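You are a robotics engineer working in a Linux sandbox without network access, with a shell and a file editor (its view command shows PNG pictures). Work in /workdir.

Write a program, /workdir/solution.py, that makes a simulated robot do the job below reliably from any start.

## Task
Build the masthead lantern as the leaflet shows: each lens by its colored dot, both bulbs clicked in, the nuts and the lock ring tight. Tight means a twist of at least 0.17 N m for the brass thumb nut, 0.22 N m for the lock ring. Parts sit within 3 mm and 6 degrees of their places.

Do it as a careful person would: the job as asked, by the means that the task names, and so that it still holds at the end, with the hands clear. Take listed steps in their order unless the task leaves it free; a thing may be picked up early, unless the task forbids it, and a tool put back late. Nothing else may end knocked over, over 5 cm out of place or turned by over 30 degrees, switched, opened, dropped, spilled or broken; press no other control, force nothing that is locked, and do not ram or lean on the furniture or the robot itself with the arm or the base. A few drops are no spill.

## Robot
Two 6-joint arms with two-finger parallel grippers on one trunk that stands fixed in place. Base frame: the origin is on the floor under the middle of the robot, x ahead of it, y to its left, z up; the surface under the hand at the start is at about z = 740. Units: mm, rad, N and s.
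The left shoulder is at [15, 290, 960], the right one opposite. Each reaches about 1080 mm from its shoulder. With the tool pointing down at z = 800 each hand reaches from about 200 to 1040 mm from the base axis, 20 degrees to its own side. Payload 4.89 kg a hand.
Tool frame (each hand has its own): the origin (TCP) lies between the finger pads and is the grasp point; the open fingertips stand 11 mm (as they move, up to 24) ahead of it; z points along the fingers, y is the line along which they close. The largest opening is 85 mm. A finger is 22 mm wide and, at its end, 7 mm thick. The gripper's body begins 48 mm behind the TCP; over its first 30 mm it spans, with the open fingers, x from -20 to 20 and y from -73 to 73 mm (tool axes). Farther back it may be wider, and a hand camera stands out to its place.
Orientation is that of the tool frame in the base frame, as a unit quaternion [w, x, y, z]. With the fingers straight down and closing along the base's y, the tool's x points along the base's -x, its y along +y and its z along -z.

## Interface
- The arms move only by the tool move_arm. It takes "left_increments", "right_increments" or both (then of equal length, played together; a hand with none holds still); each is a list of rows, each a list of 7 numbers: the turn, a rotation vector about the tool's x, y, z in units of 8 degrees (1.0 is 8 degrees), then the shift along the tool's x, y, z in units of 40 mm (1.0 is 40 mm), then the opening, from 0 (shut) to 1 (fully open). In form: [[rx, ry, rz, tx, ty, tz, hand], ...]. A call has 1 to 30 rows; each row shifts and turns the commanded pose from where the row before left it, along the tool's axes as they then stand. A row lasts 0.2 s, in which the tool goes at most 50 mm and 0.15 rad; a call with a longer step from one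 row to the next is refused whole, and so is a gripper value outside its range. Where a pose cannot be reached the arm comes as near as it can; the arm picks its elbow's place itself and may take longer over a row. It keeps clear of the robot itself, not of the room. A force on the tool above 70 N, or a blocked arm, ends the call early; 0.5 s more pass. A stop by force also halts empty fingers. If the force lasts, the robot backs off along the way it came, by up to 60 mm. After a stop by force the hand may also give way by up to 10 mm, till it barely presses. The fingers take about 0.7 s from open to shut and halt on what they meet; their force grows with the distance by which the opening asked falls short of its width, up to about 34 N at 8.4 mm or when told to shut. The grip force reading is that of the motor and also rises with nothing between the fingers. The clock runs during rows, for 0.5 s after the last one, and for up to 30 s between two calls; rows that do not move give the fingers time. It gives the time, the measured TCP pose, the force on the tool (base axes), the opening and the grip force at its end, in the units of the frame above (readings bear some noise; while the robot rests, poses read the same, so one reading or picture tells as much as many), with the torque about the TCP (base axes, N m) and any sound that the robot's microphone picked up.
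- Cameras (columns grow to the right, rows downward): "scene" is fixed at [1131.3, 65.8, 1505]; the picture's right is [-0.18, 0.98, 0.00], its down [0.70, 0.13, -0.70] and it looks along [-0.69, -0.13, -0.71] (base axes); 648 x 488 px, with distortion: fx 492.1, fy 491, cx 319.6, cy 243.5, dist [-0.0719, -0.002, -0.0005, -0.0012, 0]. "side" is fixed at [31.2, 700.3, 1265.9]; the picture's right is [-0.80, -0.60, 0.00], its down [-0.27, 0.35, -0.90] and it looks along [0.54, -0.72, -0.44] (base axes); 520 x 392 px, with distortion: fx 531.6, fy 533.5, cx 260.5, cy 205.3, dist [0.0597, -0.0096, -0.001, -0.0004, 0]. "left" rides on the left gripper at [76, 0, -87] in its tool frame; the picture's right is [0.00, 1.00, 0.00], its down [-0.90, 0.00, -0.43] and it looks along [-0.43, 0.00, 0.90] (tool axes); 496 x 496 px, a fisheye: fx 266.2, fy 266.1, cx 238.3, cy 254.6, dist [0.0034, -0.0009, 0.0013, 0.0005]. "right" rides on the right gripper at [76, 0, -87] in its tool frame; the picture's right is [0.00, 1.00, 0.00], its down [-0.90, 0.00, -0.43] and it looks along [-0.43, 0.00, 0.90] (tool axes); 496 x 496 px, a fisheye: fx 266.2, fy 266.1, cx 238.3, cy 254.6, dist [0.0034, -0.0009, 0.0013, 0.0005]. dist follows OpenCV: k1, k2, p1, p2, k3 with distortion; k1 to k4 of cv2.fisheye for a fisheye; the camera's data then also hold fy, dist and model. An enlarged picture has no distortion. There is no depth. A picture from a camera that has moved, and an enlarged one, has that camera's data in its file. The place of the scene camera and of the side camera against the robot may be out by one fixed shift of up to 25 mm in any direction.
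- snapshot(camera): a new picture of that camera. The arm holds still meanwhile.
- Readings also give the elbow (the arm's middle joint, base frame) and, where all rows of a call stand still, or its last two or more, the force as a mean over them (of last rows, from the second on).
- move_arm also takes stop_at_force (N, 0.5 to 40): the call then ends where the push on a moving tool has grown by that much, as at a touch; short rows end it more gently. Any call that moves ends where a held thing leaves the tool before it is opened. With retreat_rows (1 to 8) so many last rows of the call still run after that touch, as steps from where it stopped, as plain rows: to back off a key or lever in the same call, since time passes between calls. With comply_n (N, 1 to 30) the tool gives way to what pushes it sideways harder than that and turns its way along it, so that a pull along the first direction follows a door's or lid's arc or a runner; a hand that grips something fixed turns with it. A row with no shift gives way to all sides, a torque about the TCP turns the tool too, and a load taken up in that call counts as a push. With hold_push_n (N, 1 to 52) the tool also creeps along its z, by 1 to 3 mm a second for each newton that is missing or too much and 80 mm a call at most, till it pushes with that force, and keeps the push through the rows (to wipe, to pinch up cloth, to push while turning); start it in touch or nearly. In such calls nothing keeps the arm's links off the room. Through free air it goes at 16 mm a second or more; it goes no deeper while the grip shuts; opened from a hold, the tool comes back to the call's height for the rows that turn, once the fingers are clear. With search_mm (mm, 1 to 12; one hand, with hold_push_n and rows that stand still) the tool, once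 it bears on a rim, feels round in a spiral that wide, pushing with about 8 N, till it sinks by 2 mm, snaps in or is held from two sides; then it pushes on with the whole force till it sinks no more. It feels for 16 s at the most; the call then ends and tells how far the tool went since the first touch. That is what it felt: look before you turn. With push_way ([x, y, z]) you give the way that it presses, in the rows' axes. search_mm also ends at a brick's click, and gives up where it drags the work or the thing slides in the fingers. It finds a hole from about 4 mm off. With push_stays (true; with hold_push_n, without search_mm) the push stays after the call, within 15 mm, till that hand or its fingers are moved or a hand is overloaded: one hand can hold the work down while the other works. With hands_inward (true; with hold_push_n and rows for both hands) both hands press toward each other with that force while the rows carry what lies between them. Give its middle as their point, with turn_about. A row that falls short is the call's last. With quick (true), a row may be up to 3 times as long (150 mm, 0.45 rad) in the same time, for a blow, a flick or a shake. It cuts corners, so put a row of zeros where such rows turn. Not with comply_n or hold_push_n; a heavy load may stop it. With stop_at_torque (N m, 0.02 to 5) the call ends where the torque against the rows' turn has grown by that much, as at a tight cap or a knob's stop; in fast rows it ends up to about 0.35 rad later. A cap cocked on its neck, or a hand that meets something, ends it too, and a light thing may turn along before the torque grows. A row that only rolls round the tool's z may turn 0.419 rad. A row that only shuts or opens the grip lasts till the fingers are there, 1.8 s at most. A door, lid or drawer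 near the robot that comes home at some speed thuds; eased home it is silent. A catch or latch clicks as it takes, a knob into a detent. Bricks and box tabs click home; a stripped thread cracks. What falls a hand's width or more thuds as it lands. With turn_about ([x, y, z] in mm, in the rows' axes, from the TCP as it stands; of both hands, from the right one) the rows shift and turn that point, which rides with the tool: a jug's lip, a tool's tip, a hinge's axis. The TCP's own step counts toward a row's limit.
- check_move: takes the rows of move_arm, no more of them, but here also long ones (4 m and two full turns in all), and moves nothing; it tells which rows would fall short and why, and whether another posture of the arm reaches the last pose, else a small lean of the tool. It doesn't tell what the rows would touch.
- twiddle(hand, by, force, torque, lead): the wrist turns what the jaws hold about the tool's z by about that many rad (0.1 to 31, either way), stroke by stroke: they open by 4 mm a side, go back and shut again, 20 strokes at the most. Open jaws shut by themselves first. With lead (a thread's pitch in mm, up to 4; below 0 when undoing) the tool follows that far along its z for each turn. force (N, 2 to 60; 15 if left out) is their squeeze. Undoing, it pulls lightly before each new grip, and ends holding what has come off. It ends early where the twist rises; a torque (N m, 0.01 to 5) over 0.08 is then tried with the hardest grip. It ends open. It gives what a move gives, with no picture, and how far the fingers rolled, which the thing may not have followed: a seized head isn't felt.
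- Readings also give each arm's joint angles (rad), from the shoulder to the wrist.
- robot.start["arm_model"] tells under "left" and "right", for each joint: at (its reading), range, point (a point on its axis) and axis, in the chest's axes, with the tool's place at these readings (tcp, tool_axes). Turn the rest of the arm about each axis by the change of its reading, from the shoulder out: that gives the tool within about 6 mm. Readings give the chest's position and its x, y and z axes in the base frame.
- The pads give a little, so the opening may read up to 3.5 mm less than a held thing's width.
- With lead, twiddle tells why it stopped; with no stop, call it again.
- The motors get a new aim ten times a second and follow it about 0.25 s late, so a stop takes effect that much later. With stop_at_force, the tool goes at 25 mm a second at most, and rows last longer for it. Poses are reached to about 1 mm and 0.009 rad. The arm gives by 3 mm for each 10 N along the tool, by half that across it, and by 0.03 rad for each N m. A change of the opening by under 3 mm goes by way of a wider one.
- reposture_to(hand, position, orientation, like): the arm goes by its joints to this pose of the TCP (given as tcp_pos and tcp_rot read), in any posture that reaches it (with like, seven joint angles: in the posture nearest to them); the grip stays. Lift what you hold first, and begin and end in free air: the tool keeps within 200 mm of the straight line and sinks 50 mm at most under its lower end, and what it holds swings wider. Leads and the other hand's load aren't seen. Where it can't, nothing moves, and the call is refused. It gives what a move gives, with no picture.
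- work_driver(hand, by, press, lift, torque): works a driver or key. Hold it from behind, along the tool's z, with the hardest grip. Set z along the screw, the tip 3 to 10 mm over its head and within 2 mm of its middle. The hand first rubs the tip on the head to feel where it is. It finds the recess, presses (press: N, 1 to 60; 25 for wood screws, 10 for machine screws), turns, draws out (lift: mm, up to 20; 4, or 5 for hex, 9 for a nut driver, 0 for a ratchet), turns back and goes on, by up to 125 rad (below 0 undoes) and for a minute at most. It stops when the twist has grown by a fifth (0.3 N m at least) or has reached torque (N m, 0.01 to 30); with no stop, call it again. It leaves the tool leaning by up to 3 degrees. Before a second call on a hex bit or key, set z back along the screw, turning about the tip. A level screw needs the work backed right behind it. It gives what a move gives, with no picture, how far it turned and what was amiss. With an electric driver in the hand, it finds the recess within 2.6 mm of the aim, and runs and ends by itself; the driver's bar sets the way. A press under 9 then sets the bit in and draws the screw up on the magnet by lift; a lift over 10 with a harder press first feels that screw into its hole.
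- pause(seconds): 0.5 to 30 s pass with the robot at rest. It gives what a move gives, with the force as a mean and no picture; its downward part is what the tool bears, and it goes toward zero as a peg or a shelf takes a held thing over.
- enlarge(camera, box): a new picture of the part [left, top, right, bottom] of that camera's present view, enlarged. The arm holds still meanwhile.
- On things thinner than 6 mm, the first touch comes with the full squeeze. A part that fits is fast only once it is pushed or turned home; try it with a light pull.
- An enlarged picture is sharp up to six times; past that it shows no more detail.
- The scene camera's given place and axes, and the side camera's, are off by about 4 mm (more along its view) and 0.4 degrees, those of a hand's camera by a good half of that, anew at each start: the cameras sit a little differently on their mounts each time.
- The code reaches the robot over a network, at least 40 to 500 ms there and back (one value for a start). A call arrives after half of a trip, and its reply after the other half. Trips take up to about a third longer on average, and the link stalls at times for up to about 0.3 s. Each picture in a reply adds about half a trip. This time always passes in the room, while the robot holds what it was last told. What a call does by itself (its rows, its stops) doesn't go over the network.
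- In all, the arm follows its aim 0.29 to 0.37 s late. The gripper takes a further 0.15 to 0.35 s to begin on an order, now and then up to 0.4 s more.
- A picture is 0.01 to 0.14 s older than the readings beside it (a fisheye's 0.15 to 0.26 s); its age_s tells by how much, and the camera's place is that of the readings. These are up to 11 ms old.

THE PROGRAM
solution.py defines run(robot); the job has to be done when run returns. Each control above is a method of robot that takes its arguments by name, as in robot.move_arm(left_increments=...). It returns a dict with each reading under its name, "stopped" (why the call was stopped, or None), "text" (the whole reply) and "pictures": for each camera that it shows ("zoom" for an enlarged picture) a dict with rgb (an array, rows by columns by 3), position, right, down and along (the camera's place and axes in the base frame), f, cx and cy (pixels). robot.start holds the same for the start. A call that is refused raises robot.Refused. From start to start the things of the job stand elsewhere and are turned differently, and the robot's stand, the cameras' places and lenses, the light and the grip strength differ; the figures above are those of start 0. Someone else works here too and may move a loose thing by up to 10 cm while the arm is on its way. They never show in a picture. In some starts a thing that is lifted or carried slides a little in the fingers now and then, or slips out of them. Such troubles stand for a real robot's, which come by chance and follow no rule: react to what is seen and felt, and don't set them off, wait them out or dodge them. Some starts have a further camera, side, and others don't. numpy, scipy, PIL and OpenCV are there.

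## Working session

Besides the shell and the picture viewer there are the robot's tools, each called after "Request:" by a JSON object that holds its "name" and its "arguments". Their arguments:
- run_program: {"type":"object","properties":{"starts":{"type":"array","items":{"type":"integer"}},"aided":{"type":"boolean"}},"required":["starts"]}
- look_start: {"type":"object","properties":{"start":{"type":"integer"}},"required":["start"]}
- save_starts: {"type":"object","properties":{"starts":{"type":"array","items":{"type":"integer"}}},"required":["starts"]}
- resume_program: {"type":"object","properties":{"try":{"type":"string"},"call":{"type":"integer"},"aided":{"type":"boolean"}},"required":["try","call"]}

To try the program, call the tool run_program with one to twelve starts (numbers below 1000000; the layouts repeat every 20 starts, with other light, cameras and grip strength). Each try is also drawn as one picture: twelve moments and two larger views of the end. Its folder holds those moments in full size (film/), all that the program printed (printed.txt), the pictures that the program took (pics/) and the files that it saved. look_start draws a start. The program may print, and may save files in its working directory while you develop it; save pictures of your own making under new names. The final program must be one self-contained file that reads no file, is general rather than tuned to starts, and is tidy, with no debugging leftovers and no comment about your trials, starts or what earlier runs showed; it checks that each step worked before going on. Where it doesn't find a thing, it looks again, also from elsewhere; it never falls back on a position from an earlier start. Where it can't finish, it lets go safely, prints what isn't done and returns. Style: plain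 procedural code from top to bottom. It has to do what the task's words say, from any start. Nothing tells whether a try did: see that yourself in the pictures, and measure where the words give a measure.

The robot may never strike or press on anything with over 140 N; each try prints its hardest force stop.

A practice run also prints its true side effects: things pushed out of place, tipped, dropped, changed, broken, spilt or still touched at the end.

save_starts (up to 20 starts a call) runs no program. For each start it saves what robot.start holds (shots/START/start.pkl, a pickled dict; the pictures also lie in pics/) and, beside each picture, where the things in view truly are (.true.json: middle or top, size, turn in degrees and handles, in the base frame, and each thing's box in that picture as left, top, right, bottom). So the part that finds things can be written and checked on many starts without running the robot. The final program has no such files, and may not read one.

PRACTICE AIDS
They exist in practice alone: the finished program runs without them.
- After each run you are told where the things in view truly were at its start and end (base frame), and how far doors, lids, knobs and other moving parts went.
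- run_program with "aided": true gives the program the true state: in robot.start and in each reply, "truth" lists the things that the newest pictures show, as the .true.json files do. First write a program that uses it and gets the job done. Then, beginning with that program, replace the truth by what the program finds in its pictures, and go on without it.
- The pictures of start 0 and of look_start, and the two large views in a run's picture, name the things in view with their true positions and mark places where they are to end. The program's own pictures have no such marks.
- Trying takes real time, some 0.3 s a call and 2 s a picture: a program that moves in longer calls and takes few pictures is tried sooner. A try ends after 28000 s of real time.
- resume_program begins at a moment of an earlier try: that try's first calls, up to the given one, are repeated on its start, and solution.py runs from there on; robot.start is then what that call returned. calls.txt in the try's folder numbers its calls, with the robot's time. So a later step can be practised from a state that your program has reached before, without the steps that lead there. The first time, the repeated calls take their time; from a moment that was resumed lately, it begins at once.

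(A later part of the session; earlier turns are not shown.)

Request:
{"name": "run_program", "arguments": {"starts": [72,75,76,77,78,79,93,94,47,106,109,110], "aided": true}}

```text
start 72: the program ran to its end; ended at 1908 s after 695 calls; force stops 0; side effects: none; picture: runs/025_start72/film.png
truly, at the start (base frame, mm): lantern base middle [628.0, 158.0, 779.0], turned 10.0 degrees; light screen middle [368.0, 105.0, 764.0], turned -138.0 degrees; light screen middle [416.0, 43.0, 764.0], turned -7.0 degrees; light screen middle [713.0, -120.0, 764.0], turned -35.0 degrees; red lens middle [474.0, 240.0, 764.0], turned 77.0 degrees; green lens middle [424.0, 490.0, 764.0], turned 179.0 degrees; white lens middle [488.0, 109.0, 764.0], turned 167.0 degrees; lantern deck middle [560.0, 433.0, 763.0], turned 156.0 degrees; seal ring middle [617.0, 18.0, 744.0], turned -99.0 degrees; lens dome middle [646.0, -60.0, 760.0], turned 168.0 degrees; wide bulb middle [656.0, -145.0, 758.0], turned 163.0 degrees; slim bulb middle [443.0, -146.0, 759.0], turned 0.0 degrees; brass thumb nut middle [414.0, 165.0, 748.0], turned 121.0 degrees; brass thumb nut middle [461.0, -28.0, 748.0], turned 153.0 degrees; brass thumb nut middle [393.0, -11.0, 748.0], turned -14.0 degrees; lock ring middle [637.0, -239.0, 752.0], turned -79.0 degrees
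truly, at the end (base frame, mm): lantern base middle [628.0, 159.0, 779.0], turned -1.0 degrees; light screen middle [667.0, 175.0, 778.0], turned 22.0 degrees; light screen middle [628.0, 117.0, 778.0], turned -91.0 degrees; light screen middle [589.0, 177.0, 778.0], turned 157.0 degrees; red lens middle [665.0, 133.0, 778.0], turned -35.0 degrees; green lens middle [590.0, 134.0, 778.0], turned -146.0 degrees; white lens middle [629.0, 200.0, 778.0], turned 89.0 degrees; lantern deck middle [628.0, 159.0, 825.0], turned -1.0 degrees; seal ring middle [629.0, 159.0, 836.0], turned -65.0 degrees; lens dome middle [628.0, 160.0, 860.0], turned 170.0 degrees; wide bulb middle [628.0, 159.0, 779.0], turned 151.0 degrees; slim bulb middle [628.0, 159.0, 851.0], turned -10.0 degrees; brass thumb nut middle [573.0, 183.0, 816.0], turned 88.0 degrees; brass thumb nut middle [683.0, 182.0, 816.0], turned 131.0 degrees; brass thumb nut middle [627.0, 99.0, 816.0], turned -56.0 degrees; lock ring middle [628.0, 159.0, 836.0], turned -100.0 degrees
The lantern is built.

start 75: the program ran to its end; ended at 1781 s after 738 calls; force stops 0; side effects: none; picture: runs/025_start75/film.png
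truly, at the start (base frame, mm): lantern base middle [547.0, 220.0, 779.0], turned -23.0 degrees; light screen middle [354.0, -83.0, 764.0], turned 25.0 degrees; light screen middle [489.0, -11.0, 778.0], turned -144.0 degrees; light screen middle [429.0, -158.0, 764.0], turned -77.0 degrees; red lens middle [544.0, 347.0, 764.0], turned -87.0 degrees; green lens middle [387.0, 442.0, 764.0], turned 25.0 degrees; white lens middle [387.0, 319.0, 764.0], turned -163.0 degrees; lantern deck middle [538.0, 491.0, 763.0], turned -4.0 degrees; seal ring middle [604.0, 50.0, 744.0], turned -80.0 degrees; lens dome middle [591.0, -87.0, 760.0], turned 98.0 degrees; wide bulb middle [626.0, -6.0, 758.0], turned -66.0 degrees; slim bulb middle [430.0, -234.0, 759.0], turned 22.0 degrees; brass thumb nut middle [398.0, 173.0, 748.0], turned 28.0 degrees; brass thumb nut middle [319.0, 115.0, 748.0], turned -97.0 degrees; brass thumb nut middle [359.0, -59.0, 748.0], turned 102.0 degrees; lock ring middle [614.0, -198.0, 752.0], turned 105.0 degrees
truly, at the end (base frame, mm): lantern base middle [545.0, 220.0, 779.0], turned -26.0 degrees; light screen middle [587.0, 217.0, 778.0], turned -4.0 degrees; light screen middle [518.0, 251.0, 778.0], turned 131.0 degrees; light screen middle [526.0, 183.0, 778.0], turned -116.0 degrees; red lens middle [568.0, 182.0, 778.0], turned -59.0 degrees; green lens middle [500.0, 214.0, 778.0], turned -172.0 degrees; white lens middle [564.0, 256.0, 778.0], turned 63.0 degrees; lantern deck middle [545.0, 220.0, 825.0], turned -26.0 degrees; seal ring middle [545.0, 220.0, 836.0], turned -84.0 degrees; lens dome middle [545.0, 220.0, 860.0], turned 94.0 degrees; wide bulb middle [545.0, 220.0, 779.0], turned -39.0 degrees; slim bulb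 middle [545.0, 220.0, 851.0], turned 19.0 degrees; brass thumb nut middle [505.0, 265.0, 816.0], turned -6.0 degrees; brass thumb nut middle [605.0, 216.0, 816.0], turned -155.0 degrees; brass thumb nut middle [518.0, 166.0, 816.0], turned 69.0 degrees; lock ring middle [545.0, 220.0, 836.0], turned 90.0 degrees
The lantern is built.

start 76: the program ran to its end; ended at 1900 s after 697 calls; force stops 0; side effects: none; picture: runs/025_start76/film.png
truly, at the start (base frame, mm): lantern base middle [588.0, 185.0, 779.0], turned 92.0 degrees; light screen middle [721.0, 166.0, 764.0], turned 40.0 degrees; light screen middle [452.0, -86.0, 764.0], turned -156.0 degrees; light screen middle [426.0, -138.0, 764.0], turned -21.0 degrees; red lens middle [681.0, 351.0, 764.0], turned -19.0 degrees; green lens middle [417.0, 467.0, 764.0], turned 48.0 degrees; white lens middle [456.0, 386.0, 764.0], turned -90.0 degrees; lantern deck middle [475.0, 642.0, 763.0], turned -130.0 degrees; seal ring middle [630.0, 23.0, 744.0], turned -178.0 degrees; lens dome middle [726.0, 38.0, 760.0], turned 92.0 degrees; wide bulb middle [453.0, -44.0, 758.0], turned 93.0 degrees; slim bulb middle [511.0, -216.0, 759.0], turned -103.0 degrees; brass thumb nut middle [408.0, 82.0, 748.0], turned 148.0 degrees; brass thumb nut middle [399.0, 0.0, 748.0], turned 164.0 degrees; brass thumb nut middle [453.0, 5.0, 748.0], turned -164.0 degrees; lock ring middle [663.0, -180.0, 752.0], turned 28.0 degrees
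truly, at the end (base frame, mm): lantern base middle [587.0, 186.0, 779.0], turned 90.0 degrees; light screen middle [572.0, 225.0, 778.0], turned 112.0 degrees; light screen middle [571.0, 147.0, 778.0], turned -113.0 degrees; light screen middle [630.0, 185.0, 778.0], turned -1.0 degrees; red lens middle [613.0, 223.0, 778.0], turned 56.0 degrees; green lens middle [611.0, 149.0, 778.0], turned -57.0 degrees; white lens middle [547.0, 186.0, 778.0], turned -180.0 degrees; lantern deck middle [587.0, 186.0, 825.0], turned 90.0 degrees; seal ring middle [587.0, 185.0, 836.0], turned -180.0 degrees; lens dome middle [588.0, 186.0, 860.0], turned 93.0 degrees; wide bulb middle [587.0, 186.0, 779.0], turned 136.0 degrees; slim bulb middle [587.0, 186.0, 851.0], turned -106.0 degrees; brass thumb nut middle [565.0, 241.0, 816.0], turned 83.0 degrees; brass thumb nut middle [647.0, 186.0, 816.0], turned 114.0 degrees; brass thumb nut middle [564.0, 131.0, 816.0], turned 156.0 degrees; lock ring middle [587.0, 186.0, 836.0], turned 16.0 degrees
The lantern is built.

start 77: the program ran to its end; ended at 1985 s after 704 calls; force stops 0; side effects: none; picture: runs/025_start77/film.png
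truly, at the start (base frame, mm): lantern base middle [612.0, 103.0, 779.0], turned 89.0 degrees; light screen middle [435.0, -174.0, 764.0], turned 170.0 degrees; light screen middle [755.0, -236.0, 764.0], turned -34.0 degrees; light screen middle [510.0, -266.0, 764.0], turned -61.0 degrees; red lens middle [677.0, 264.0, 764.0], turned 81.0 degrees; green lens middle [478.0, 508.0, 764.0], turned 58.0 degrees; white lens middle [454.0, 301.0, 764.0], turned 58.0 degrees; lantern deck middle [671.0, 441.0, 763.0], turned -19.0 degrees; seal ring middle [665.0, -21.0, 744.0], turned -19.0 degrees; lens dome middle [742.0, -129.0, 760.0], turned -121.0 degrees; wide bulb middle [504.0, -35.0, 758.0], turned -83.0 degrees; slim bulb middle [609.0, -306.0, 759.0], turned 171.0 degrees; brass thumb nut middle [480.0, 69.0, 748.0], turned -128.0 degrees; brass thumb nut middle [464.0, -108.0, 748.0], turned 10.0 degrees; brass thumb nut middle [406.0, -89.0, 748.0], turned -65.0 degrees; lock ring middle [679.0, -225.0, 752.0], turned -92.0 degrees
truly, at the end (base frame, mm): lantern base middle [611.0, 103.0, 779.0], turned 92.0 degrees; light screen middle [596.0, 64.0, 778.0], turned -111.0 degrees; light screen middle [594.0, 142.0, 778.0], turned 114.0 degrees; light screen middle [653.0, 105.0, 778.0], turned 2.0 degrees; red lens middle [635.0, 140.0, 778.0], turned 57.0 degrees; green lens middle [637.0, 66.0, 778.0], turned -55.0 degrees; white lens middle [570.0, 102.0, 778.0], turned -178.0 degrees; lantern deck middle [611.0, 103.0, 825.0], turned 92.0 degrees; seal ring middle [611.0, 103.0, 836.0], turned -92.0 degrees; lens dome middle [611.0, 103.0, 860.0], turned -120.0 degrees; wide bulb middle [611.0, 103.0, 779.0], turned -81.0 degrees; slim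 bulb middle [611.0, 103.0, 851.0], turned 172.0 degrees; brass thumb nut middle [586.0, 158.0, 816.0], turned -171.0 degrees; brass thumb nut middle [671.0, 105.0, 816.0], turned -15.0 degrees; brass thumb nut middle [589.0, 47.0, 816.0], turned -108.0 degrees; lock ring middle [611.0, 103.0, 836.0], turned -102.0 degrees
The lantern is built.

start 78: the program ran to its end; ended at 1874 s after 685 calls; force stops 0; side effects: none; picture: runs/025_start78/film.png
truly, at the start (base frame, mm): lantern base middle [598.0, 148.0, 779.0], turned -65.0 degrees; light screen middle [337.0, -187.0, 764.0], turned -63.0 degrees; light screen middle [319.0, 140.0, 764.0], turned -128.0 degrees; light screen middle [620.0, -236.0, 764.0], turned -69.0 degrees; red lens middle [551.0, 328.0, 764.0], turned 115.0 degrees; green lens middle [321.0, 223.0, 764.0], turned 17.0 degrees; white lens middle [417.0, 238.0, 764.0], turned 114.0 degrees; lantern deck middle [473.0, 484.0, 763.0], turned 138.0 degrees; seal ring middle [690.0, -2.0, 744.0], turned 118.0 degrees; lens dome middle [589.0, -84.0, 760.0], turned 37.0 degrees; wide bulb middle [392.0, -191.0, 758.0], turned -3.0 degrees; slim bulb middle [381.0, -279.0, 759.0], turned -41.0 degrees; brass thumb nut middle [468.0, 87.0, 748.0], turned -97.0 degrees; brass thumb nut middle [410.0, -66.0, 748.0], turned -102.0 degrees; brass thumb nut middle [334.0, -147.0, 748.0], turned -54.0 degrees; lock ring middle [688.0, -132.0, 752.0], turned -105.0 degrees
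truly, at the end (base frame, mm): lantern base middle [598.0, 149.0, 779.0], turned -66.0 degrees; light screen middle [629.0, 120.0, 778.0], turned -43.0 degrees; light screen middle [560.0, 131.0, 778.0], turned -155.0 degrees; light screen middle [597.0, 192.0, 778.0], turned 92.0 degrees; red lens middle [591.0, 104.0, 778.0], turned -98.0 degrees; green lens middle [559.0, 173.0, 778.0], turned 147.0 degrees; white lens middle [636.0, 165.0, 778.0], turned 24.0 degrees; lantern deck middle [598.0, 149.0, 825.0], turned -66.0 degrees; seal ring middle [598.0, 149.0, 836.0], turned 118.0 degrees; lens dome middle [598.0, 149.0, 860.0], turned 35.0 degrees; wide bulb middle [598.0, 149.0, 779.0], turned -4.0 degrees; slim bulb middle [598.0, 149.0, 851.0], turned -39.0 degrees; brass thumb nut middle [543.0, 124.0, 816.0], turned -155.0 degrees; brass thumb nut middle [642.0, 108.0, 816.0], turned -144.0 degrees; brass thumb nut middle [596.0, 209.0, 816.0], turned -89.0 degrees; lock ring middle [598.0, 149.0, 836.0], turned -119.0 degrees
The lantern is built.

start 79: the program ran to its end; ended at 2322 s after 778 calls; force stops 0; side effects: none; picture: runs/025_start79/film.png
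truly, at the start (base frame, mm): lantern base middle [467.0, 223.0, 779.0], turned 122.0 degrees; light screen middle [494.0, -174.0, 764.0], turned 75.0 degrees; light screen middle [478.0, 123.0, 744.0], turned -174.0 degrees; light screen middle [264.0, -6.0, 764.0], turned -79.0 degrees; red lens middle [384.0, 402.0, 764.0], turned 102.0 degrees; green lens middle [372.0, 526.0, 764.0], turned -162.0 degrees; white lens middle [318.0, 285.0, 764.0], turned 15.0 degrees; lantern deck middle [499.0, 602.0, 763.0], turned 106.0 degrees; seal ring middle [579.0, 79.0, 744.0], turned 2.0 degrees; lens dome middle [547.0, -28.0, 760.0], turned -156.0 degrees; wide bulb middle [556.0, -119.0, 758.0], turned -20.0 degrees; slim bulb middle [289.0, -106.0, 759.0], turned 33.0 degrees; brass thumb nut middle [308.0, 108.0, 748.0], turned 65.0 degrees; brass thumb nut middle [345.0, 59.0, 748.0], turned 58.0 degrees; brass thumb nut middle [327.0, -22.0, 748.0], turned -1.0 degrees; lock ring middle [661.0, -85.0, 752.0], turned 23.0 degrees
truly, at the end (base frame, mm): lantern base middle [466.0, 222.0, 779.0], turned 122.0 degrees; light screen middle [431.0, 246.0, 778.0], turned 145.0 degrees; light screen middle [473.0, 181.0, 778.0], turned -80.0 degrees; light screen middle [502.0, 245.0, 778.0], turned 32.0 degrees; red lens middle [467.0, 266.0, 778.0], turned 88.0 degrees; green lens middle [507.0, 204.0, 778.0], turned -23.0 degrees; white lens middle [431.0, 201.0, 778.0], turned -149.0 degrees; lantern deck middle [466.0, 222.0, 825.0], turned 122.0 degrees; seal ring middle [466.0, 222.0, 836.0], turned 3.0 degrees; lens dome middle [466.0, 222.0, 860.0], turned -156.0 degrees; wide bulb middle [466.0, 222.0, 779.0], turned -17.0 degrees; slim bulb middle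 [466.0, 222.0, 851.0], turned 34.0 degrees; brass thumb nut middle [516.0, 254.0, 816.0], turned 22.0 degrees; brass thumb nut middle [417.0, 257.0, 816.0], turned 17.0 degrees; brass thumb nut middle [476.0, 163.0, 816.0], turned -44.0 degrees; lock ring middle [466.0, 222.0, 836.0], turned 15.0 degrees
The lantern is built.

start 93: the program ran to its end; ended at 1812 s after 684 calls; force stops 0; side effects: none; picture: runs/025_start93/film.png
truly, at the start (base frame, mm): lantern base middle [559.0, 65.0, 779.0], turned -116.0 degrees; light screen middle [608.0, -321.0, 764.0], turned 64.0 degrees; light screen middle [420.0, -155.0, 764.0], turned 98.0 degrees; light screen middle [668.0, -238.0, 764.0], turned 6.0 degrees; red lens middle [510.0, 237.0, 764.0], turned 87.0 degrees; green lens middle [430.0, 361.0, 764.0], turned 142.0 degrees; white lens middle [313.0, 229.0, 764.0], turned 29.0 degrees; lantern deck middle [580.0, 342.0, 763.0], turned -92.0 degrees; seal ring middle [612.0, -107.0, 744.0], turned -140.0 degrees; lens dome middle [399.0, 144.0, 760.0], turned 174.0 degrees; wide bulb middle [314.0, -253.0, 758.0], turned 56.0 degrees; slim bulb middle [482.0, -339.0, 759.0], turned 132.0 degrees; brass thumb nut middle [341.0, -49.0, 748.0], turned 3.0 degrees; brass thumb nut middle [351.0, -108.0, 748.0], turned -153.0 degrees; brass thumb nut middle [360.0, -285.0, 748.0], turned -86.0 degrees; lock ring middle [579.0, -214.0, 752.0], turned -74.0 degrees
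truly, at the end (base frame, mm): lantern base middle [559.0, 67.0, 779.0], turned -121.0 degrees; light screen middle [593.0, 92.0, 778.0], turned 37.0 degrees; light screen middle [552.0, 26.0, 778.0], turned -98.0 degrees; light screen middle [523.0, 89.0, 778.0], turned 149.0 degrees; red lens middle [518.0, 48.0, 778.0], turned -155.0 degrees; green lens middle [557.0, 112.0, 778.0], turned 93.0 degrees; white lens middle [594.0, 46.0, 778.0], turned -31.0 degrees; lantern deck middle [559.0, 67.0, 825.0], turned -122.0 degrees; seal ring middle [559.0, 67.0, 836.0], turned -115.0 degrees; lens dome middle [559.0, 67.0, 860.0], turned 160.0 degrees; wide bulb middle [559.0, 67.0, 779.0], turned 52.0 degrees; slim bulb middle [559.0, 67.0, 851.0], turned -172.0 degrees; brass thumb nut middle [607.0, 102.0, 816.0], turned -44.0 degrees; brass thumb nut middle [550.0, 8.0, 816.0], turned 117.0 degrees; brass thumb nut middle [507.0, 98.0, 816.0], turned -133.0 degrees; lock ring middle [559.0, 67.0, 836.0], turned -94.0 degrees
The lantern is built.

start 94: the program ran to its end; ended at 1983 s after 731 calls; force stops 0; side effects: none; picture: runs/025_start94/film.png
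truly, at the start (base frame, mm): lantern base middle [605.0, 232.0, 779.0], turned -100.0 degrees; light screen middle [732.0, -2.0, 764.0], turned -143.0 degrees; light screen middle [754.0, 228.0, 764.0], turned -175.0 degrees; light screen middle [663.0, 8.0, 764.0], turned 138.0 degrees; red lens middle [514.0, 386.0, 764.0], turned 88.0 degrees; green lens middle [529.0, 539.0, 764.0], turned 126.0 degrees; white lens middle [440.0, 280.0, 764.0], turned -123.0 degrees; lantern deck middle [780.0, 506.0, 763.0], turned -47.0 degrees; seal ring middle [681.0, 39.0, 744.0], turned -8.0 degrees; lens dome middle [779.0, 63.0, 760.0], turned 87.0 degrees; wide bulb middle [467.0, -114.0, 758.0], turned -89.0 degrees; slim bulb middle [498.0, -159.0, 759.0], turned 23.0 degrees; brass thumb nut middle [477.0, 59.0, 748.0], turned 104.0 degrees; brass thumb nut middle [495.0, -57.0, 748.0], turned -100.0 degrees; brass thumb nut middle [444.0, 8.0, 748.0], turned 77.0 degrees; lock ring middle [760.0, -118.0, 752.0], turned 67.0 degrees
truly, at the end (base frame, mm): lantern base middle [605.0, 234.0, 779.0], turned -93.0 degrees; light screen middle [623.0, 273.0, 778.0], turned 64.0 degrees; light screen middle [620.0, 194.0, 778.0], turned -72.0 degrees; light screen middle [564.0, 237.0, 778.0], turned 176.0 degrees; red lens middle [578.0, 199.0, 778.0], turned -128.0 degrees; green lens middle [584.0, 274.0, 778.0], turned 120.0 degrees; white lens middle [646.0, 234.0, 778.0], turned -2.0 degrees; lantern deck middle [605.0, 235.0, 825.0], turned -94.0 degrees; seal ring middle [606.0, 234.0, 836.0], turned 13.0 degrees; lens dome middle [605.0, 234.0, 860.0], turned 97.0 degrees; wide bulb middle [605.0, 234.0, 779.0], turned -82.0 degrees; slim bulb middle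 [605.0, 235.0, 851.0], turned 44.0 degrees; brass thumb nut middle [545.0, 238.0, 816.0], turned 65.0 degrees; brass thumb nut middle [625.0, 178.0, 816.0], turned -97.0 degrees; brass thumb nut middle [632.0, 288.0, 816.0], turned 51.0 degrees; lock ring middle [605.0, 235.0, 836.0], turned 59.0 degrees
The lantern is built.

start 47: the program ran to its end; ended at 2669 s after 733 calls; force stops 0; side effects: none; picture: runs/025_start47/film.png
truly, at the start (base frame, mm): lantern base middle [612.0, 108.0, 779.0], turned -62.0 degrees; light screen middle [412.0, 216.0, 764.0], turned -103.0 degrees; light screen middle [697.0, -87.0, 764.0], turned -5.0 degrees; light screen middle [451.0, -99.0, 764.0], turned 124.0 degrees; red lens middle [534.0, 261.0, 764.0], turned -84.0 degrees; green lens middle [411.0, 471.0, 764.0], turned -153.0 degrees; white lens middle [441.0, 345.0, 764.0], turned 171.0 degrees; lantern deck middle [579.0, 404.0, 763.0], turned 130.0 degrees; seal ring middle [611.0, -61.0, 744.0], turned -173.0 degrees; lens dome middle [677.0, -293.0, 760.0], turned 131.0 degrees; wide bulb middle [675.0, -123.0, 758.0], turned -84.0 degrees; slim bulb middle [467.0, -290.0, 759.0], turned 111.0 degrees; brass thumb nut middle [428.0, -13.0, 748.0], turned 175.0 degrees; brass thumb nut middle [396.0, -66.0, 748.0], turned 124.0 degrees; brass thumb nut middle [452.0, -199.0, 748.0], turned -18.0 degrees; lock ring middle [792.0, -65.0, 752.0], turned 153.0 degrees
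truly, at the end (base frame, mm): lantern base middle [610.0, 109.0, 779.0], turned -64.0 degrees; light screen middle [608.0, 151.0, 778.0], turned 94.0 degrees; light screen middle [572.0, 90.0, 778.0], turned -154.0 degrees; light screen middle [642.0, 81.0, 778.0], turned -41.0 degrees; red lens middle [604.0, 65.0, 778.0], turned -97.0 degrees; green lens middle [571.0, 131.0, 778.0], turned 150.0 degrees; white lens middle [647.0, 127.0, 778.0], turned 26.0 degrees; lantern deck middle [609.0, 109.0, 825.0], turned -64.0 degrees; seal ring middle [610.0, 109.0, 836.0], turned 171.0 degrees; lens dome middle [609.0, 109.0, 860.0], turned 130.0 degrees; wide bulb middle [610.0, 109.0, 779.0], turned -124.0 degrees; slim bulb middle [609.0, 109.0, 851.0], turned 118.0 degrees; brass thumb nut middle [556.0, 83.0, 816.0], turned 120.0 degrees; brass thumb nut middle [655.0, 70.0, 816.0], turned 101.0 degrees; brass thumb nut middle [606.0, 169.0, 816.0], turned -23.0 degrees; lock ring middle [609.0, 109.0, 836.0], turned 143.0 degrees
The lantern is built.

start 106: the program ran to its end; ended at 2008 s after 763 calls; force stops 0; side effects: none; picture: runs/025_start106/film.png
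truly, at the start (base frame, mm): lantern base middle [465.0, 163.0, 779.0], turned 49.0 degrees; light screen middle [524.0, -231.0, 764.0], turned -138.0 degrees; light screen middle [627.0, 148.0, 764.0], turned 139.0 degrees; light screen middle [334.0, -74.0, 764.0], turned 2.0 degrees; red lens middle [436.0, 358.0, 764.0], turned -119.0 degrees; green lens middle [292.0, 528.0, 764.0], turned -51.0 degrees; white lens middle [318.0, 263.0, 764.0], turned 6.0 degrees; lantern deck middle [494.0, 517.0, 763.0], turned 169.0 degrees; seal ring middle [541.0, -16.0, 744.0], turned -171.0 degrees; lens dome middle [624.0, -85.0, 760.0], turned 60.0 degrees; wide bulb middle [343.0, 17.0, 758.0], turned 41.0 degrees; slim bulb middle [358.0, -171.0, 759.0], turned -97.0 degrees; brass thumb nut middle [296.0, 9.0, 748.0], turned 65.0 degrees; brass thumb nut middle [282.0, 55.0, 748.0], turned -98.0 degrees; brass thumb nut middle [275.0, -58.0, 748.0], turned 35.0 degrees; lock ring middle [607.0, -227.0, 752.0], turned -157.0 degrees
truly, at the end (base frame, mm): lantern base middle [465.0, 163.0, 779.0], turned 49.0 degrees; light screen middle [479.0, 202.0, 778.0], turned 71.0 degrees; light screen middle [497.0, 135.0, 778.0], turned -42.0 degrees; light screen middle [427.0, 144.0, 778.0], turned -154.0 degrees; red lens middle [509.0, 174.0, 778.0], turned 15.0 degrees; green lens middle [460.0, 118.0, 778.0], turned -97.0 degrees; white lens middle [434.0, 189.0, 778.0], turned 138.0 degrees; lantern deck middle [466.0, 162.0, 825.0], turned 49.0 degrees; seal ring middle [466.0, 163.0, 836.0], turned -170.0 degrees; lens dome middle [465.0, 162.0, 860.0], turned 60.0 degrees; wide bulb middle [465.0, 163.0, 779.0], turned 41.0 degrees; slim bulb middle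 [466.0, 162.0, 851.0], turned -98.0 degrees; brass thumb nut middle [510.0, 123.0, 816.0], turned 53.0 degrees; brass thumb nut middle [484.0, 219.0, 816.0], turned -137.0 degrees; brass thumb nut middle [411.0, 136.0, 816.0], turned -3.0 degrees; lock ring middle [466.0, 162.0, 836.0], turned -167.0 degrees
The lantern is built.

start 109: the program ran to its end; ended at 1909 s after 693 calls; force stops 0; side effects: none; picture: runs/025_start109/film.png
truly, at the start (base frame, mm): lantern base middle [500.0, 187.0, 779.0], turned 14.0 degrees; light screen middle [661.0, -57.0, 764.0], turned 109.0 degrees; light screen middle [602.0, -217.0, 764.0], turned 177.0 degrees; light screen middle [536.0, -266.0, 764.0], turned 81.0 degrees; red lens middle [342.0, 312.0, 764.0], turned -81.0 degrees; green lens middle [337.0, 446.0, 764.0], turned -173.0 degrees; white lens middle [334.0, 203.0, 764.0], turned 161.0 degrees; lantern deck middle [474.0, 471.0, 763.0], turned 157.0 degrees; seal ring middle [582.0, 22.0, 744.0], turned -67.0 degrees; lens dome middle [673.0, 81.0, 760.0], turned -33.0 degrees; wide bulb middle [418.0, -34.0, 758.0], turned 86.0 degrees; slim bulb middle [392.0, -214.0, 759.0], turned -36.0 degrees; brass thumb nut middle [471.0, 70.0, 748.0], turned -88.0 degrees; brass thumb nut middle [341.0, 83.0, 748.0], turned -48.0 degrees; brass thumb nut middle [368.0, -1.0, 748.0], turned -46.0 degrees; lock ring middle [616.0, -148.0, 752.0], turned -29.0 degrees
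truly, at the end (base frame, mm): lantern base middle [500.0, 186.0, 779.0], turned 11.0 degrees; light screen middle [458.0, 195.0, 778.0], turned 169.0 degrees; light screen middle [535.0, 210.0, 778.0], turned 34.0 degrees; light screen middle [508.0, 145.0, 778.0], turned -79.0 degrees; red lens middle [542.0, 169.0, 778.0], turned -22.0 degrees; green lens middle [468.0, 154.0, 778.0], turned -135.0 degrees; white lens middle [491.0, 227.0, 778.0], turned 101.0 degrees; lantern deck middle [500.0, 187.0, 825.0], turned 12.0 degrees; seal ring middle [500.0, 187.0, 836.0], turned -97.0 degrees; lens dome middle [500.0, 187.0, 860.0], turned -35.0 degrees; wide bulb middle [500.0, 186.0, 779.0], turned 83.0 degrees; slim bulb middle [500.0, 187.0, 851.0], turned -38.0 degrees; brass thumb nut middle [549.0, 220.0, 816.0], turned 124.0 degrees; brass thumb nut middle [441.0, 198.0, 816.0], turned -69.0 degrees; brass thumb nut middle [511.0, 128.0, 816.0], turned -104.0 degrees; lock ring middle [500.0, 187.0, 836.0], turned -46.0 degrees
The lantern is built.

start 110: the program ran to its end; ended at 2158 s after 822 calls; force stops 0; side effects: none; picture: runs/025_start110/film.png
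truly, at the start (base frame, mm): lantern base middle [502.0, 86.0, 779.0], turned -90.0 degrees; light screen middle [306.0, -156.0, 764.0], turned -31.0 degrees; light screen middle [360.0, -7.0, 764.0], turned 136.0 degrees; light screen middle [359.0, -252.0, 764.0], turned 50.0 degrees; red lens middle [430.0, 217.0, 764.0], turned 60.0 degrees; green lens middle [280.0, 250.0, 764.0], turned -176.0 degrees; white lens middle [337.0, 263.0, 764.0], turned -5.0 degrees; lantern deck middle [481.0, 451.0, 763.0], turned 179.0 degrees; seal ring middle [626.0, 45.0, 744.0], turned -79.0 degrees; lens dome middle [317.0, 88.0, 760.0], turned -141.0 degrees; wide bulb middle [409.0, -318.0, 758.0], turned 172.0 degrees; slim bulb middle [403.0, -357.0, 759.0], turned -45.0 degrees; brass thumb nut middle [344.0, -23.0, 748.0], turned 23.0 degrees; brass thumb nut middle [345.0, -75.0, 748.0], turned 10.0 degrees; brass thumb nut middle [297.0, -106.0, 748.0], turned 89.0 degrees; lock ring middle [592.0, -229.0, 752.0], turned 84.0 degrees
truly, at the end (base frame, mm): lantern base middle [501.0, 88.0, 779.0], turned -93.0 degrees; light screen middle [458.0, 90.0, 778.0], turned 177.0 degrees; light screen middle [520.0, 126.0, 778.0], turned 64.0 degrees; light screen middle [514.0, 48.0, 778.0], turned -71.0 degrees; red lens middle [475.0, 52.0, 778.0], turned -125.0 degrees; green lens middle [477.0, 126.0, 778.0], turned 121.0 degrees; white lens middle [542.0, 86.0, 778.0], turned -3.0 degrees; lantern deck middle [501.0, 87.0, 825.0], turned -94.0 degrees; seal ring middle [501.0, 88.0, 836.0], turned -21.0 degrees; lens dome middle [501.0, 88.0, 860.0], turned -132.0 degrees; wide bulb middle [501.0, 88.0, 779.0], turned 101.0 degrees; slim bulb middle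 [501.0, 87.0, 851.0], turned -47.0 degrees; brass thumb nut middle [527.0, 142.0, 816.0], turned -26.0 degrees; brass thumb nut middle [441.0, 91.0, 816.0], turned -31.0 degrees; brass thumb nut middle [521.0, 31.0, 816.0], turned 49.0 degrees; lock ring middle [501.0, 87.0, 836.0], turned 64.0 degrees
The lantern is built.
```

```bash
cd /workdir; ls runs | tail -30; grep TORQUE runs/025*/log.txt | cut -c1-260 | head -80
```

```text
023_start62
023_start64
023_start67
023_start68
023_start71
023_start74
024_start100
024_start101
024_start102
024_start103
024_start104
024_start105
024_start106
024_start107
024_start108
024_start109
024_start110
024_start111
025_start106
025_start109
025_start110
025_start47
025_start72
025_start75
025_start76
025_start77
025_start78
025_start79
025_start93
025_start94
runs/025_start106/log.txt:TORQUE nut g28 0.18S M-0.10 d0/b0 | 0.23- M0.09 d-2/b0 | 0.29- M0.18 d-15/b0 | 0.37- M0.19 d-28/b0
runs/025_start106/log.txt:TORQUE nut g28 0.18- M0.13 d-1/b0 | 0.23- M0.17 d-14/b-1 | 0.29- M0.21 d-27/b-1 | 0.37- M0.15 d-28/b-1
runs/025_start106/log.txt:TORQUE nut g27 0.18S M-0.11 d0/b1 | 0.23S M-0.08 d-1/b1 | 0.29- M0.12 d-5/b1 | 0.37- M0.18 d-15/b1
runs/025_start106/log.txt:TORQUE lock ring g27 0.23S M-0.03 d0/b0 | 0.28S M-0.13 d0/b0 | 0.34S M-0.16 d0/b0 | 0.42S M-0.01 d-1/b0
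runs/025_start109/log.txt:TORQUE nut g22 0.18S M-0.06 d-1/b0 | 0.23- M0.16 d-6/b0 | 0.29- M0.14 d-17/b0 | 0.37- M0.23 d-30/b0
runs/025_start109/log.txt:TORQUE nut g22 0.18S M-0.10 d0/b0 | 0.23- M0.16 d-2/b-1 | 0.29- M0.18 d-12/b-1 | 0.37- M0.15 d-14/b-1
runs/025_start109/log.txt:TORQUE nut g22 0.18- M0.15 d0/b0 | 0.23S M-0.08 d-6/b0 | 0.29- M0.18 d-15/b0 | 0.37- M0.18 d-27/b1
runs/025_start109/log.txt:TORQUE lock ring g22 0.23S M0.01 d0/b0 | 0.28S M-0.09 d0/b0 | 0.34S M-0.02 d0/b0 | 0.42S M-0.07 d1/b-1
runs/025_start110/log.txt:TORQUE nut g21 0.18S M-0.01 d0/b0 | 0.23S M-0.03 d0/b0 | 0.29- M0.13 d-2/b0 | 0.37- M0.18 d-12/b0
runs/025_start110/log.txt:TORQUE nut g19 0.18S M-0.11 d0/b0 | 0.23- M0.07 d-8/b0 | 0.29- M0.12 d-18/b0 | 0.37- M0.20 d-19/b0
runs/025_start110/log.txt:TORQUE nut g20 0.18S M-0.10 d-4/b0 | 0.23- M0.12 d-14/b0 | 0.29- M0.17 d-23/b0 | 0.37- M0.18 d-24/b0
runs/025_start110/log.txt:TORQUE lock ring g19 0.23S M-0.22 d0/b0 | 0.28S M-0.07 d0/b0 | 0.34S M-0.16 d-1/b0 | 0.42S M0.00 d-1/b0
runs/025_start47/log.txt:TORQUE nut g21 0.18S M-0.07 d0/b0 | 0.23S M-0.05 d-3/b0 | 0.29- M0.21 d-6/b0 | 0.37- M0.18 d-14/b0
runs/025_start47/log.txt:TORQUE nut g21 0.18S M-0.12 d0/b0 | 0.23- M0.18 d-7/b0 | 0.29- M0.10 d-9/b0 | 0.37- M0.11 d-15/b0
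runs/025_start47/log.txt:TORQUE nut g21 0.18S M-0.07 d1/b0 | 0.23- M0.16 d0/b0 | 0.29- M0.22 d-11/b0 | 0.37- M0.21 d-18/b0
runs/025_start47/log.txt:TORQUE lock ring g20 0.23S M-0.15 d0/b0 | 0.28S M-0.15 d0/b0 | 0.34S M0.03 d0/b0 | 0.42S M-0.05 d0/b0
runs/025_start72/log.txt:TORQUE nut g35 0.18S M-0.12 d0/b0 | 0.23S M-0.10 d-1/b0 | 0.29S M-0.16 d-1/b0 | 0.37- M0.29 d-2/b0
runs/025_start72/log.txt:TORQUE nut g36 0.18S M0.00 d0/b0 | 0.23S M-0.09 d-1/b0 | 0.29- M0.23 d-1/b0 | 0.37- M0.14 d-14/b0
runs/025_start72/log.txt:TORQUE nut g36 0.18S M-0.15 d-1/b0 | 0.23- M0.14 d-1/b0 | 0.29S M-0.10 d-10/b0 | 0.37- M0.19 d-11/b0
runs/025_start72/log.txt:TORQUE lock ring g35 0.23S M-0.08 d-1/b0 | 0.28S M-0.07 d-1/b0 | 0.34S M-0.15 d-1/b0 | 0.42S M-0.07 d-2/b0
runs/025_start75/log.txt:TORQUE nut g27 0.18S M-0.10 d-1/b0 | 0.23S M0.00 d-1/b0 | 0.29S M-0.14 d-2/b0 | 0.37- M0.31 d-2/b0
runs/025_start75/log.txt:TORQUE nut g27 0.18S M-0.06 d0/b0 | 0.23- M0.14 d-4/b0 | 0.29- M0.15 d-18/b0 | 0.37- M0.21 d-20/b-1
runs/025_start75/log.txt:TORQUE nut g27 0.18S M-0.01 d-1/b1 | 0.23S M-0.05 d-1/b1 | 0.29S M-0.03 d-1/b1 | 0.37- M0.21 d-3/b1
runs/025_start75/log.txt:TORQUE lock ring g25 0.23S M-0.07 d0/b0 | 0.28S M-0.16 d0/b0 | 0.34S M-0.18 d0/b0 | 0.42S M-0.18 d0/b0
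runs/025_start76/log.txt:TORQUE nut g20 0.18S M-0.08 d0/b0 | 0.23- M0.11 d-5/b0 | 0.29- M0.15 d-18/b0 | 0.37- M0.08 d-25/b0
runs/025_start76/log.txt:TORQUE nut g21 0.18S M-0.14 d0/b0 | 0.23- M0.12 d-1/b0 | 0.29- M0.18 d-15/b0 | 0.37- M0.19 d-25/b0
runs/025_start76/log.txt:TORQUE nut g20 0.18S M0.01 d0/b0 | 0.23S M-0.15 d-1/b0 | 0.29- M0.15 d-2/b0 | 0.37- M0.17 d-14/b0
runs/025_start76/log.txt:TORQUE lock ring g20 0.23S M-0.17 d0/b0 | 0.28S M-0.13 d-1/b0 | 0.34S M-0.02 d-1/b0 | 0.42S M-0.12 d-2/b0
runs/025_start77/log.txt:TORQUE nut g22 0.18S M-0.10 d0/b0 | 0.23S M0.04 d0/b0 | 0.29S M0.01 d-1/b0 | 0.37- M0.10 d-3/b0
runs/025_start77/log.txt:TORQUE nut g22 0.18S M-0.01 d-1/b0 | 0.23- M0.14 d-6/b0 | 0.29- M0.10 d-11/b1 | 0.37- M0.18 d-22/b1
runs/025_start77/log.txt:TORQUE nut g21 0.18S M-0.06 d1/b-1 | 0.23S M-0.10 d1/b-1 | 0.29- M0.03 d-2/b-1 | 0.37- M0.19 d-16/b0
runs/025_start77/log.txt:TORQUE lock ring g21 0.23S M-0.28 d0/b0 | 0.28S M-0.19 d0/b0 | 0.34S M-0.17 d-1/b0 | 0.42S M-0.26 d-1/b0
runs/025_start78/log.txt:TORQUE nut g21 0.18S M-0.07 d-5/b0 | 0.23- M0.15 d-9/b0 | 0.29- M0.14 d-18/b0 | 0.37- M0.18 d-20/b0
runs/025_start78/log.txt:TORQUE nut g21 0.18S M-0.07 d0/b0 | 0.23- M0.18 d-6/b0 | 0.29- M0.15 d-9/b0 | 0.37- M0.10 d-16/b0
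runs/025_start78/log.txt:TORQUE nut g21 0.18S M0.02 d0/b0 | 0.23- M0.17 d-6/b0 | 0.29- M0.14 d-15/b0 | 0.37- M0.11 d-17/b1
runs/025_start78/log.txt:TORQUE lock ring g21 0.23S M-0.12 d0/b0 | 0.28S M-0.05 d0/b0 | 0.34S M-0.01 d1/b-1 | 0.42S M-0.13 d1/b-1
runs/025_start79/log.txt:TORQUE nut g29 0.18S M-0.07 d-1/b1 | 0.23S M-0.09 d-2/b1 | 0.29- M0.11 d-4/b0 | 0.37- M0.12 d-16/b0
runs/025_start79/log.txt:TORQUE nut g29 0.18S M-0.08 d0/b0 | 0.23S M-0.07 d-1/b1 | 0.29- M0.13 d-2/b0 | 0.37- M0.11 d-12/b0
runs/025_start79/log.txt:TORQUE nut g29 0.18S M-0.09 d0/b0 | 0.23- M0.11 d-4/b0 | 0.29S M-0.10 d-17/b0 | 0.37- M0.14 d-18/b0
runs/025_start79/log.txt:TORQUE lock ring g27 0.23S M-0.26 d0/b0 | 0.28S M-0.04 d0/b0 | 0.34S M-0.28 d-1/b0 | 0.42S M-0.16 d-1/b0
runs/025_start93/log.txt:TORQUE nut g32 0.18S M-0.12 d-1/b0 | 0.23S M-0.01 d-1/b0 | 0.29- M0.20 d-2/b0 | 0.37- M0.17 d-15/b0
runs/025_start93/log.txt:TORQUE nut g33 0.18S M-0.07 d0/b0 | 0.23S M-0.03 d-1/b0 | 0.29S M-0.11 d-2/b0 | 0.37- M0.14 d-4/b0
runs/025_start93/log.txt:TORQUE nut g33 0.18S M-0.14 d1/b0 | 0.23S M-0.16 d1/b0 | 0.29- M0.10 d0/b0 | 0.37- M0.28 d-14/b0
runs/025_start93/log.txt:TORQUE lock ring g31 0.23S M-0.05 d0/b0 | 0.28S M-0.11 d0/b0 | 0.34S M-0.19 d0/b0 | 0.42S M-0.06 d0/b0
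runs/025_start94/log.txt:TORQUE nut g37 0.18S M-0.10 d0/b0 | 0.23S M-0.09 d0/b0 | 0.29- M0.10 d-1/b-1 | 0.37- M0.15 d-14/b-1
runs/025_start94/log.txt:TORQUE nut g37 0.18S M-0.11 d-1/b1 | 0.23S M-0.06 d-1/b1 | 0.29S M-0.01 d-2/b1 | 0.37- M0.11 d-5/b1
runs/025_start94/log.txt:TORQUE nut g37 0.18S M-0.02 d1/b0 | 0.23S M0.00 d1/b0 | 0.29S M-0.07 d0/b0 | 0.37- M0.10 d-2/b0
runs/025_start94/log.txt:TORQUE lock ring g37 0.23S M0.03 d0/b0 | 0.28S M0.14 d0/b0 | 0.34S M-0.21 d-1/b0 | 0.42S M-0.18 d-1/b0
```

```bash
cd /workdir; ./sm 025 | cut -c1-220 | head -100
```

```text
== 025_start106 END t 2007.6 cpu 50
  5: the green lens moved as the fingers closed.
  15: The lantern is built.
== 025_start109 END t 1908.7 cpu 51
  0: the fingers did not close on the wide bulb.
  15: The lantern is built.
== 025_start110 END t 2157.8 cpu 56
  2: the screen slipped out of the fingers.
  15: The lantern is built.
== 025_start47 END t 2668.6 cpu 55
  12: the seal slipped out of the fingers.
  12: the seal is not where it was seen.
  15: The lantern is built.
== 025_start72 END t 1907.5 cpu 51
  15: The lantern is built.
== 025_start75 END t 1780.5 cpu 52
  15: The lantern is built.
== 025_start76 END t 1899.6 cpu 52
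  9: the nut slipped out of the fingers.
  9: the left arm was stopped: stopped in row 1 (left hand): the held thing left the tool; the commanded pose is now the measured 
  15: The lantern is built.
== 025_start77 END t 1984.4 cpu 52
  15: The lantern is built.
== 025_start78 END t 1873.8 cpu 51
  15: The lantern is built.
== 025_start79 END t 2321.6 cpu 51
  3: the fingers did not close on the screen.
  15: The lantern is built.
== 025_start93 END t 1812.0 cpu 50
  15: The lantern is built.
== 025_start94 END t 1982.5 cpu 49
  12: the left hand did not get to its place.
  15: The lantern is built.
```

```bash
cd /workdir; cat dev/x_torque.py; ls dev/src; wc -l dev/src/*
```

```text
# ======== experiment: after the build, find the twist at which each threaded part turns on
_withdraw = withdraw
_ONCE = []
def withdraw():
    if not _ONCE and job.done == len(STEPS):
        _ONCE.append(1)
        for name, place in STEPS:
            if name in THREADS:
                pose = seat_of(name, place)
                h = choose_hand(pose[:2, 3]); use(h)
                at = min((pose @ turn(z=a) for a in (0, pi)), key=lambda p: abs(wrist_angle(h, p @ DOWN)))
                grip = standing_grips(name, [0])[0]
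                job.opening[h] = grip.width + PLAY
                travel(h, lifted(h, at @ grip.pose)); approach(h, at @ grip.pose)
                def rel():
                    T = job.reply["truth"]
                    u = min((t for t in T if _NAME.get(t["name"], t["name"]) == name), key=lambda t: norm(pose[:3, 3] - t["centre"]), default=None)
                    b = [t for t in T if t["name"] in ("lantern deck", "lantern base")][0]
                    return (u["yaw"] - b["yaw"] if u else np.nan), b["yaw"]
                out = []; r0, b0 = rel()
                for tq in THREADS[name].needed + np.array([0.01, 0.06, 0.12, 0.2]):
                    set_opening(h, 0)
                    s = play(h, [shift()] * 5 + [turn(z=0.01)] * 25, hold_push_n=8, stop_at_torque=tq) or ""
                    m, g = job.reply[h + "_moment"][2], job.reply[h + "_grip_force"]
                    set_opening(h, grip.width + PLAY); r, b = rel()
                    out.append(f"{tq:.2f}{'S' if 'torque' in s else '-'} M{m:.2f} d{(r - r0 + 180) % 360 - 180:.0f}/b{(b - b0 + 180) % 360 - 180:.0f}")
                    move(h, [at @ grip.pose], 3)
                _w("TORQUE", name, f"g{g:.0f}", " | ".join(out))
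                move(h, [lifted(h, tool(h))], 7)
    _withdraw()
a_shapes.py
b_fit.py
c_find.py
d_move.py
e_task.py
  233 dev/src/a_shapes.py
  147 dev/src/b_fit.py
  174 dev/src/c_find.py
  188 dev/src/d_move.py
  581 dev/src/e_task.py
 1323 total
```

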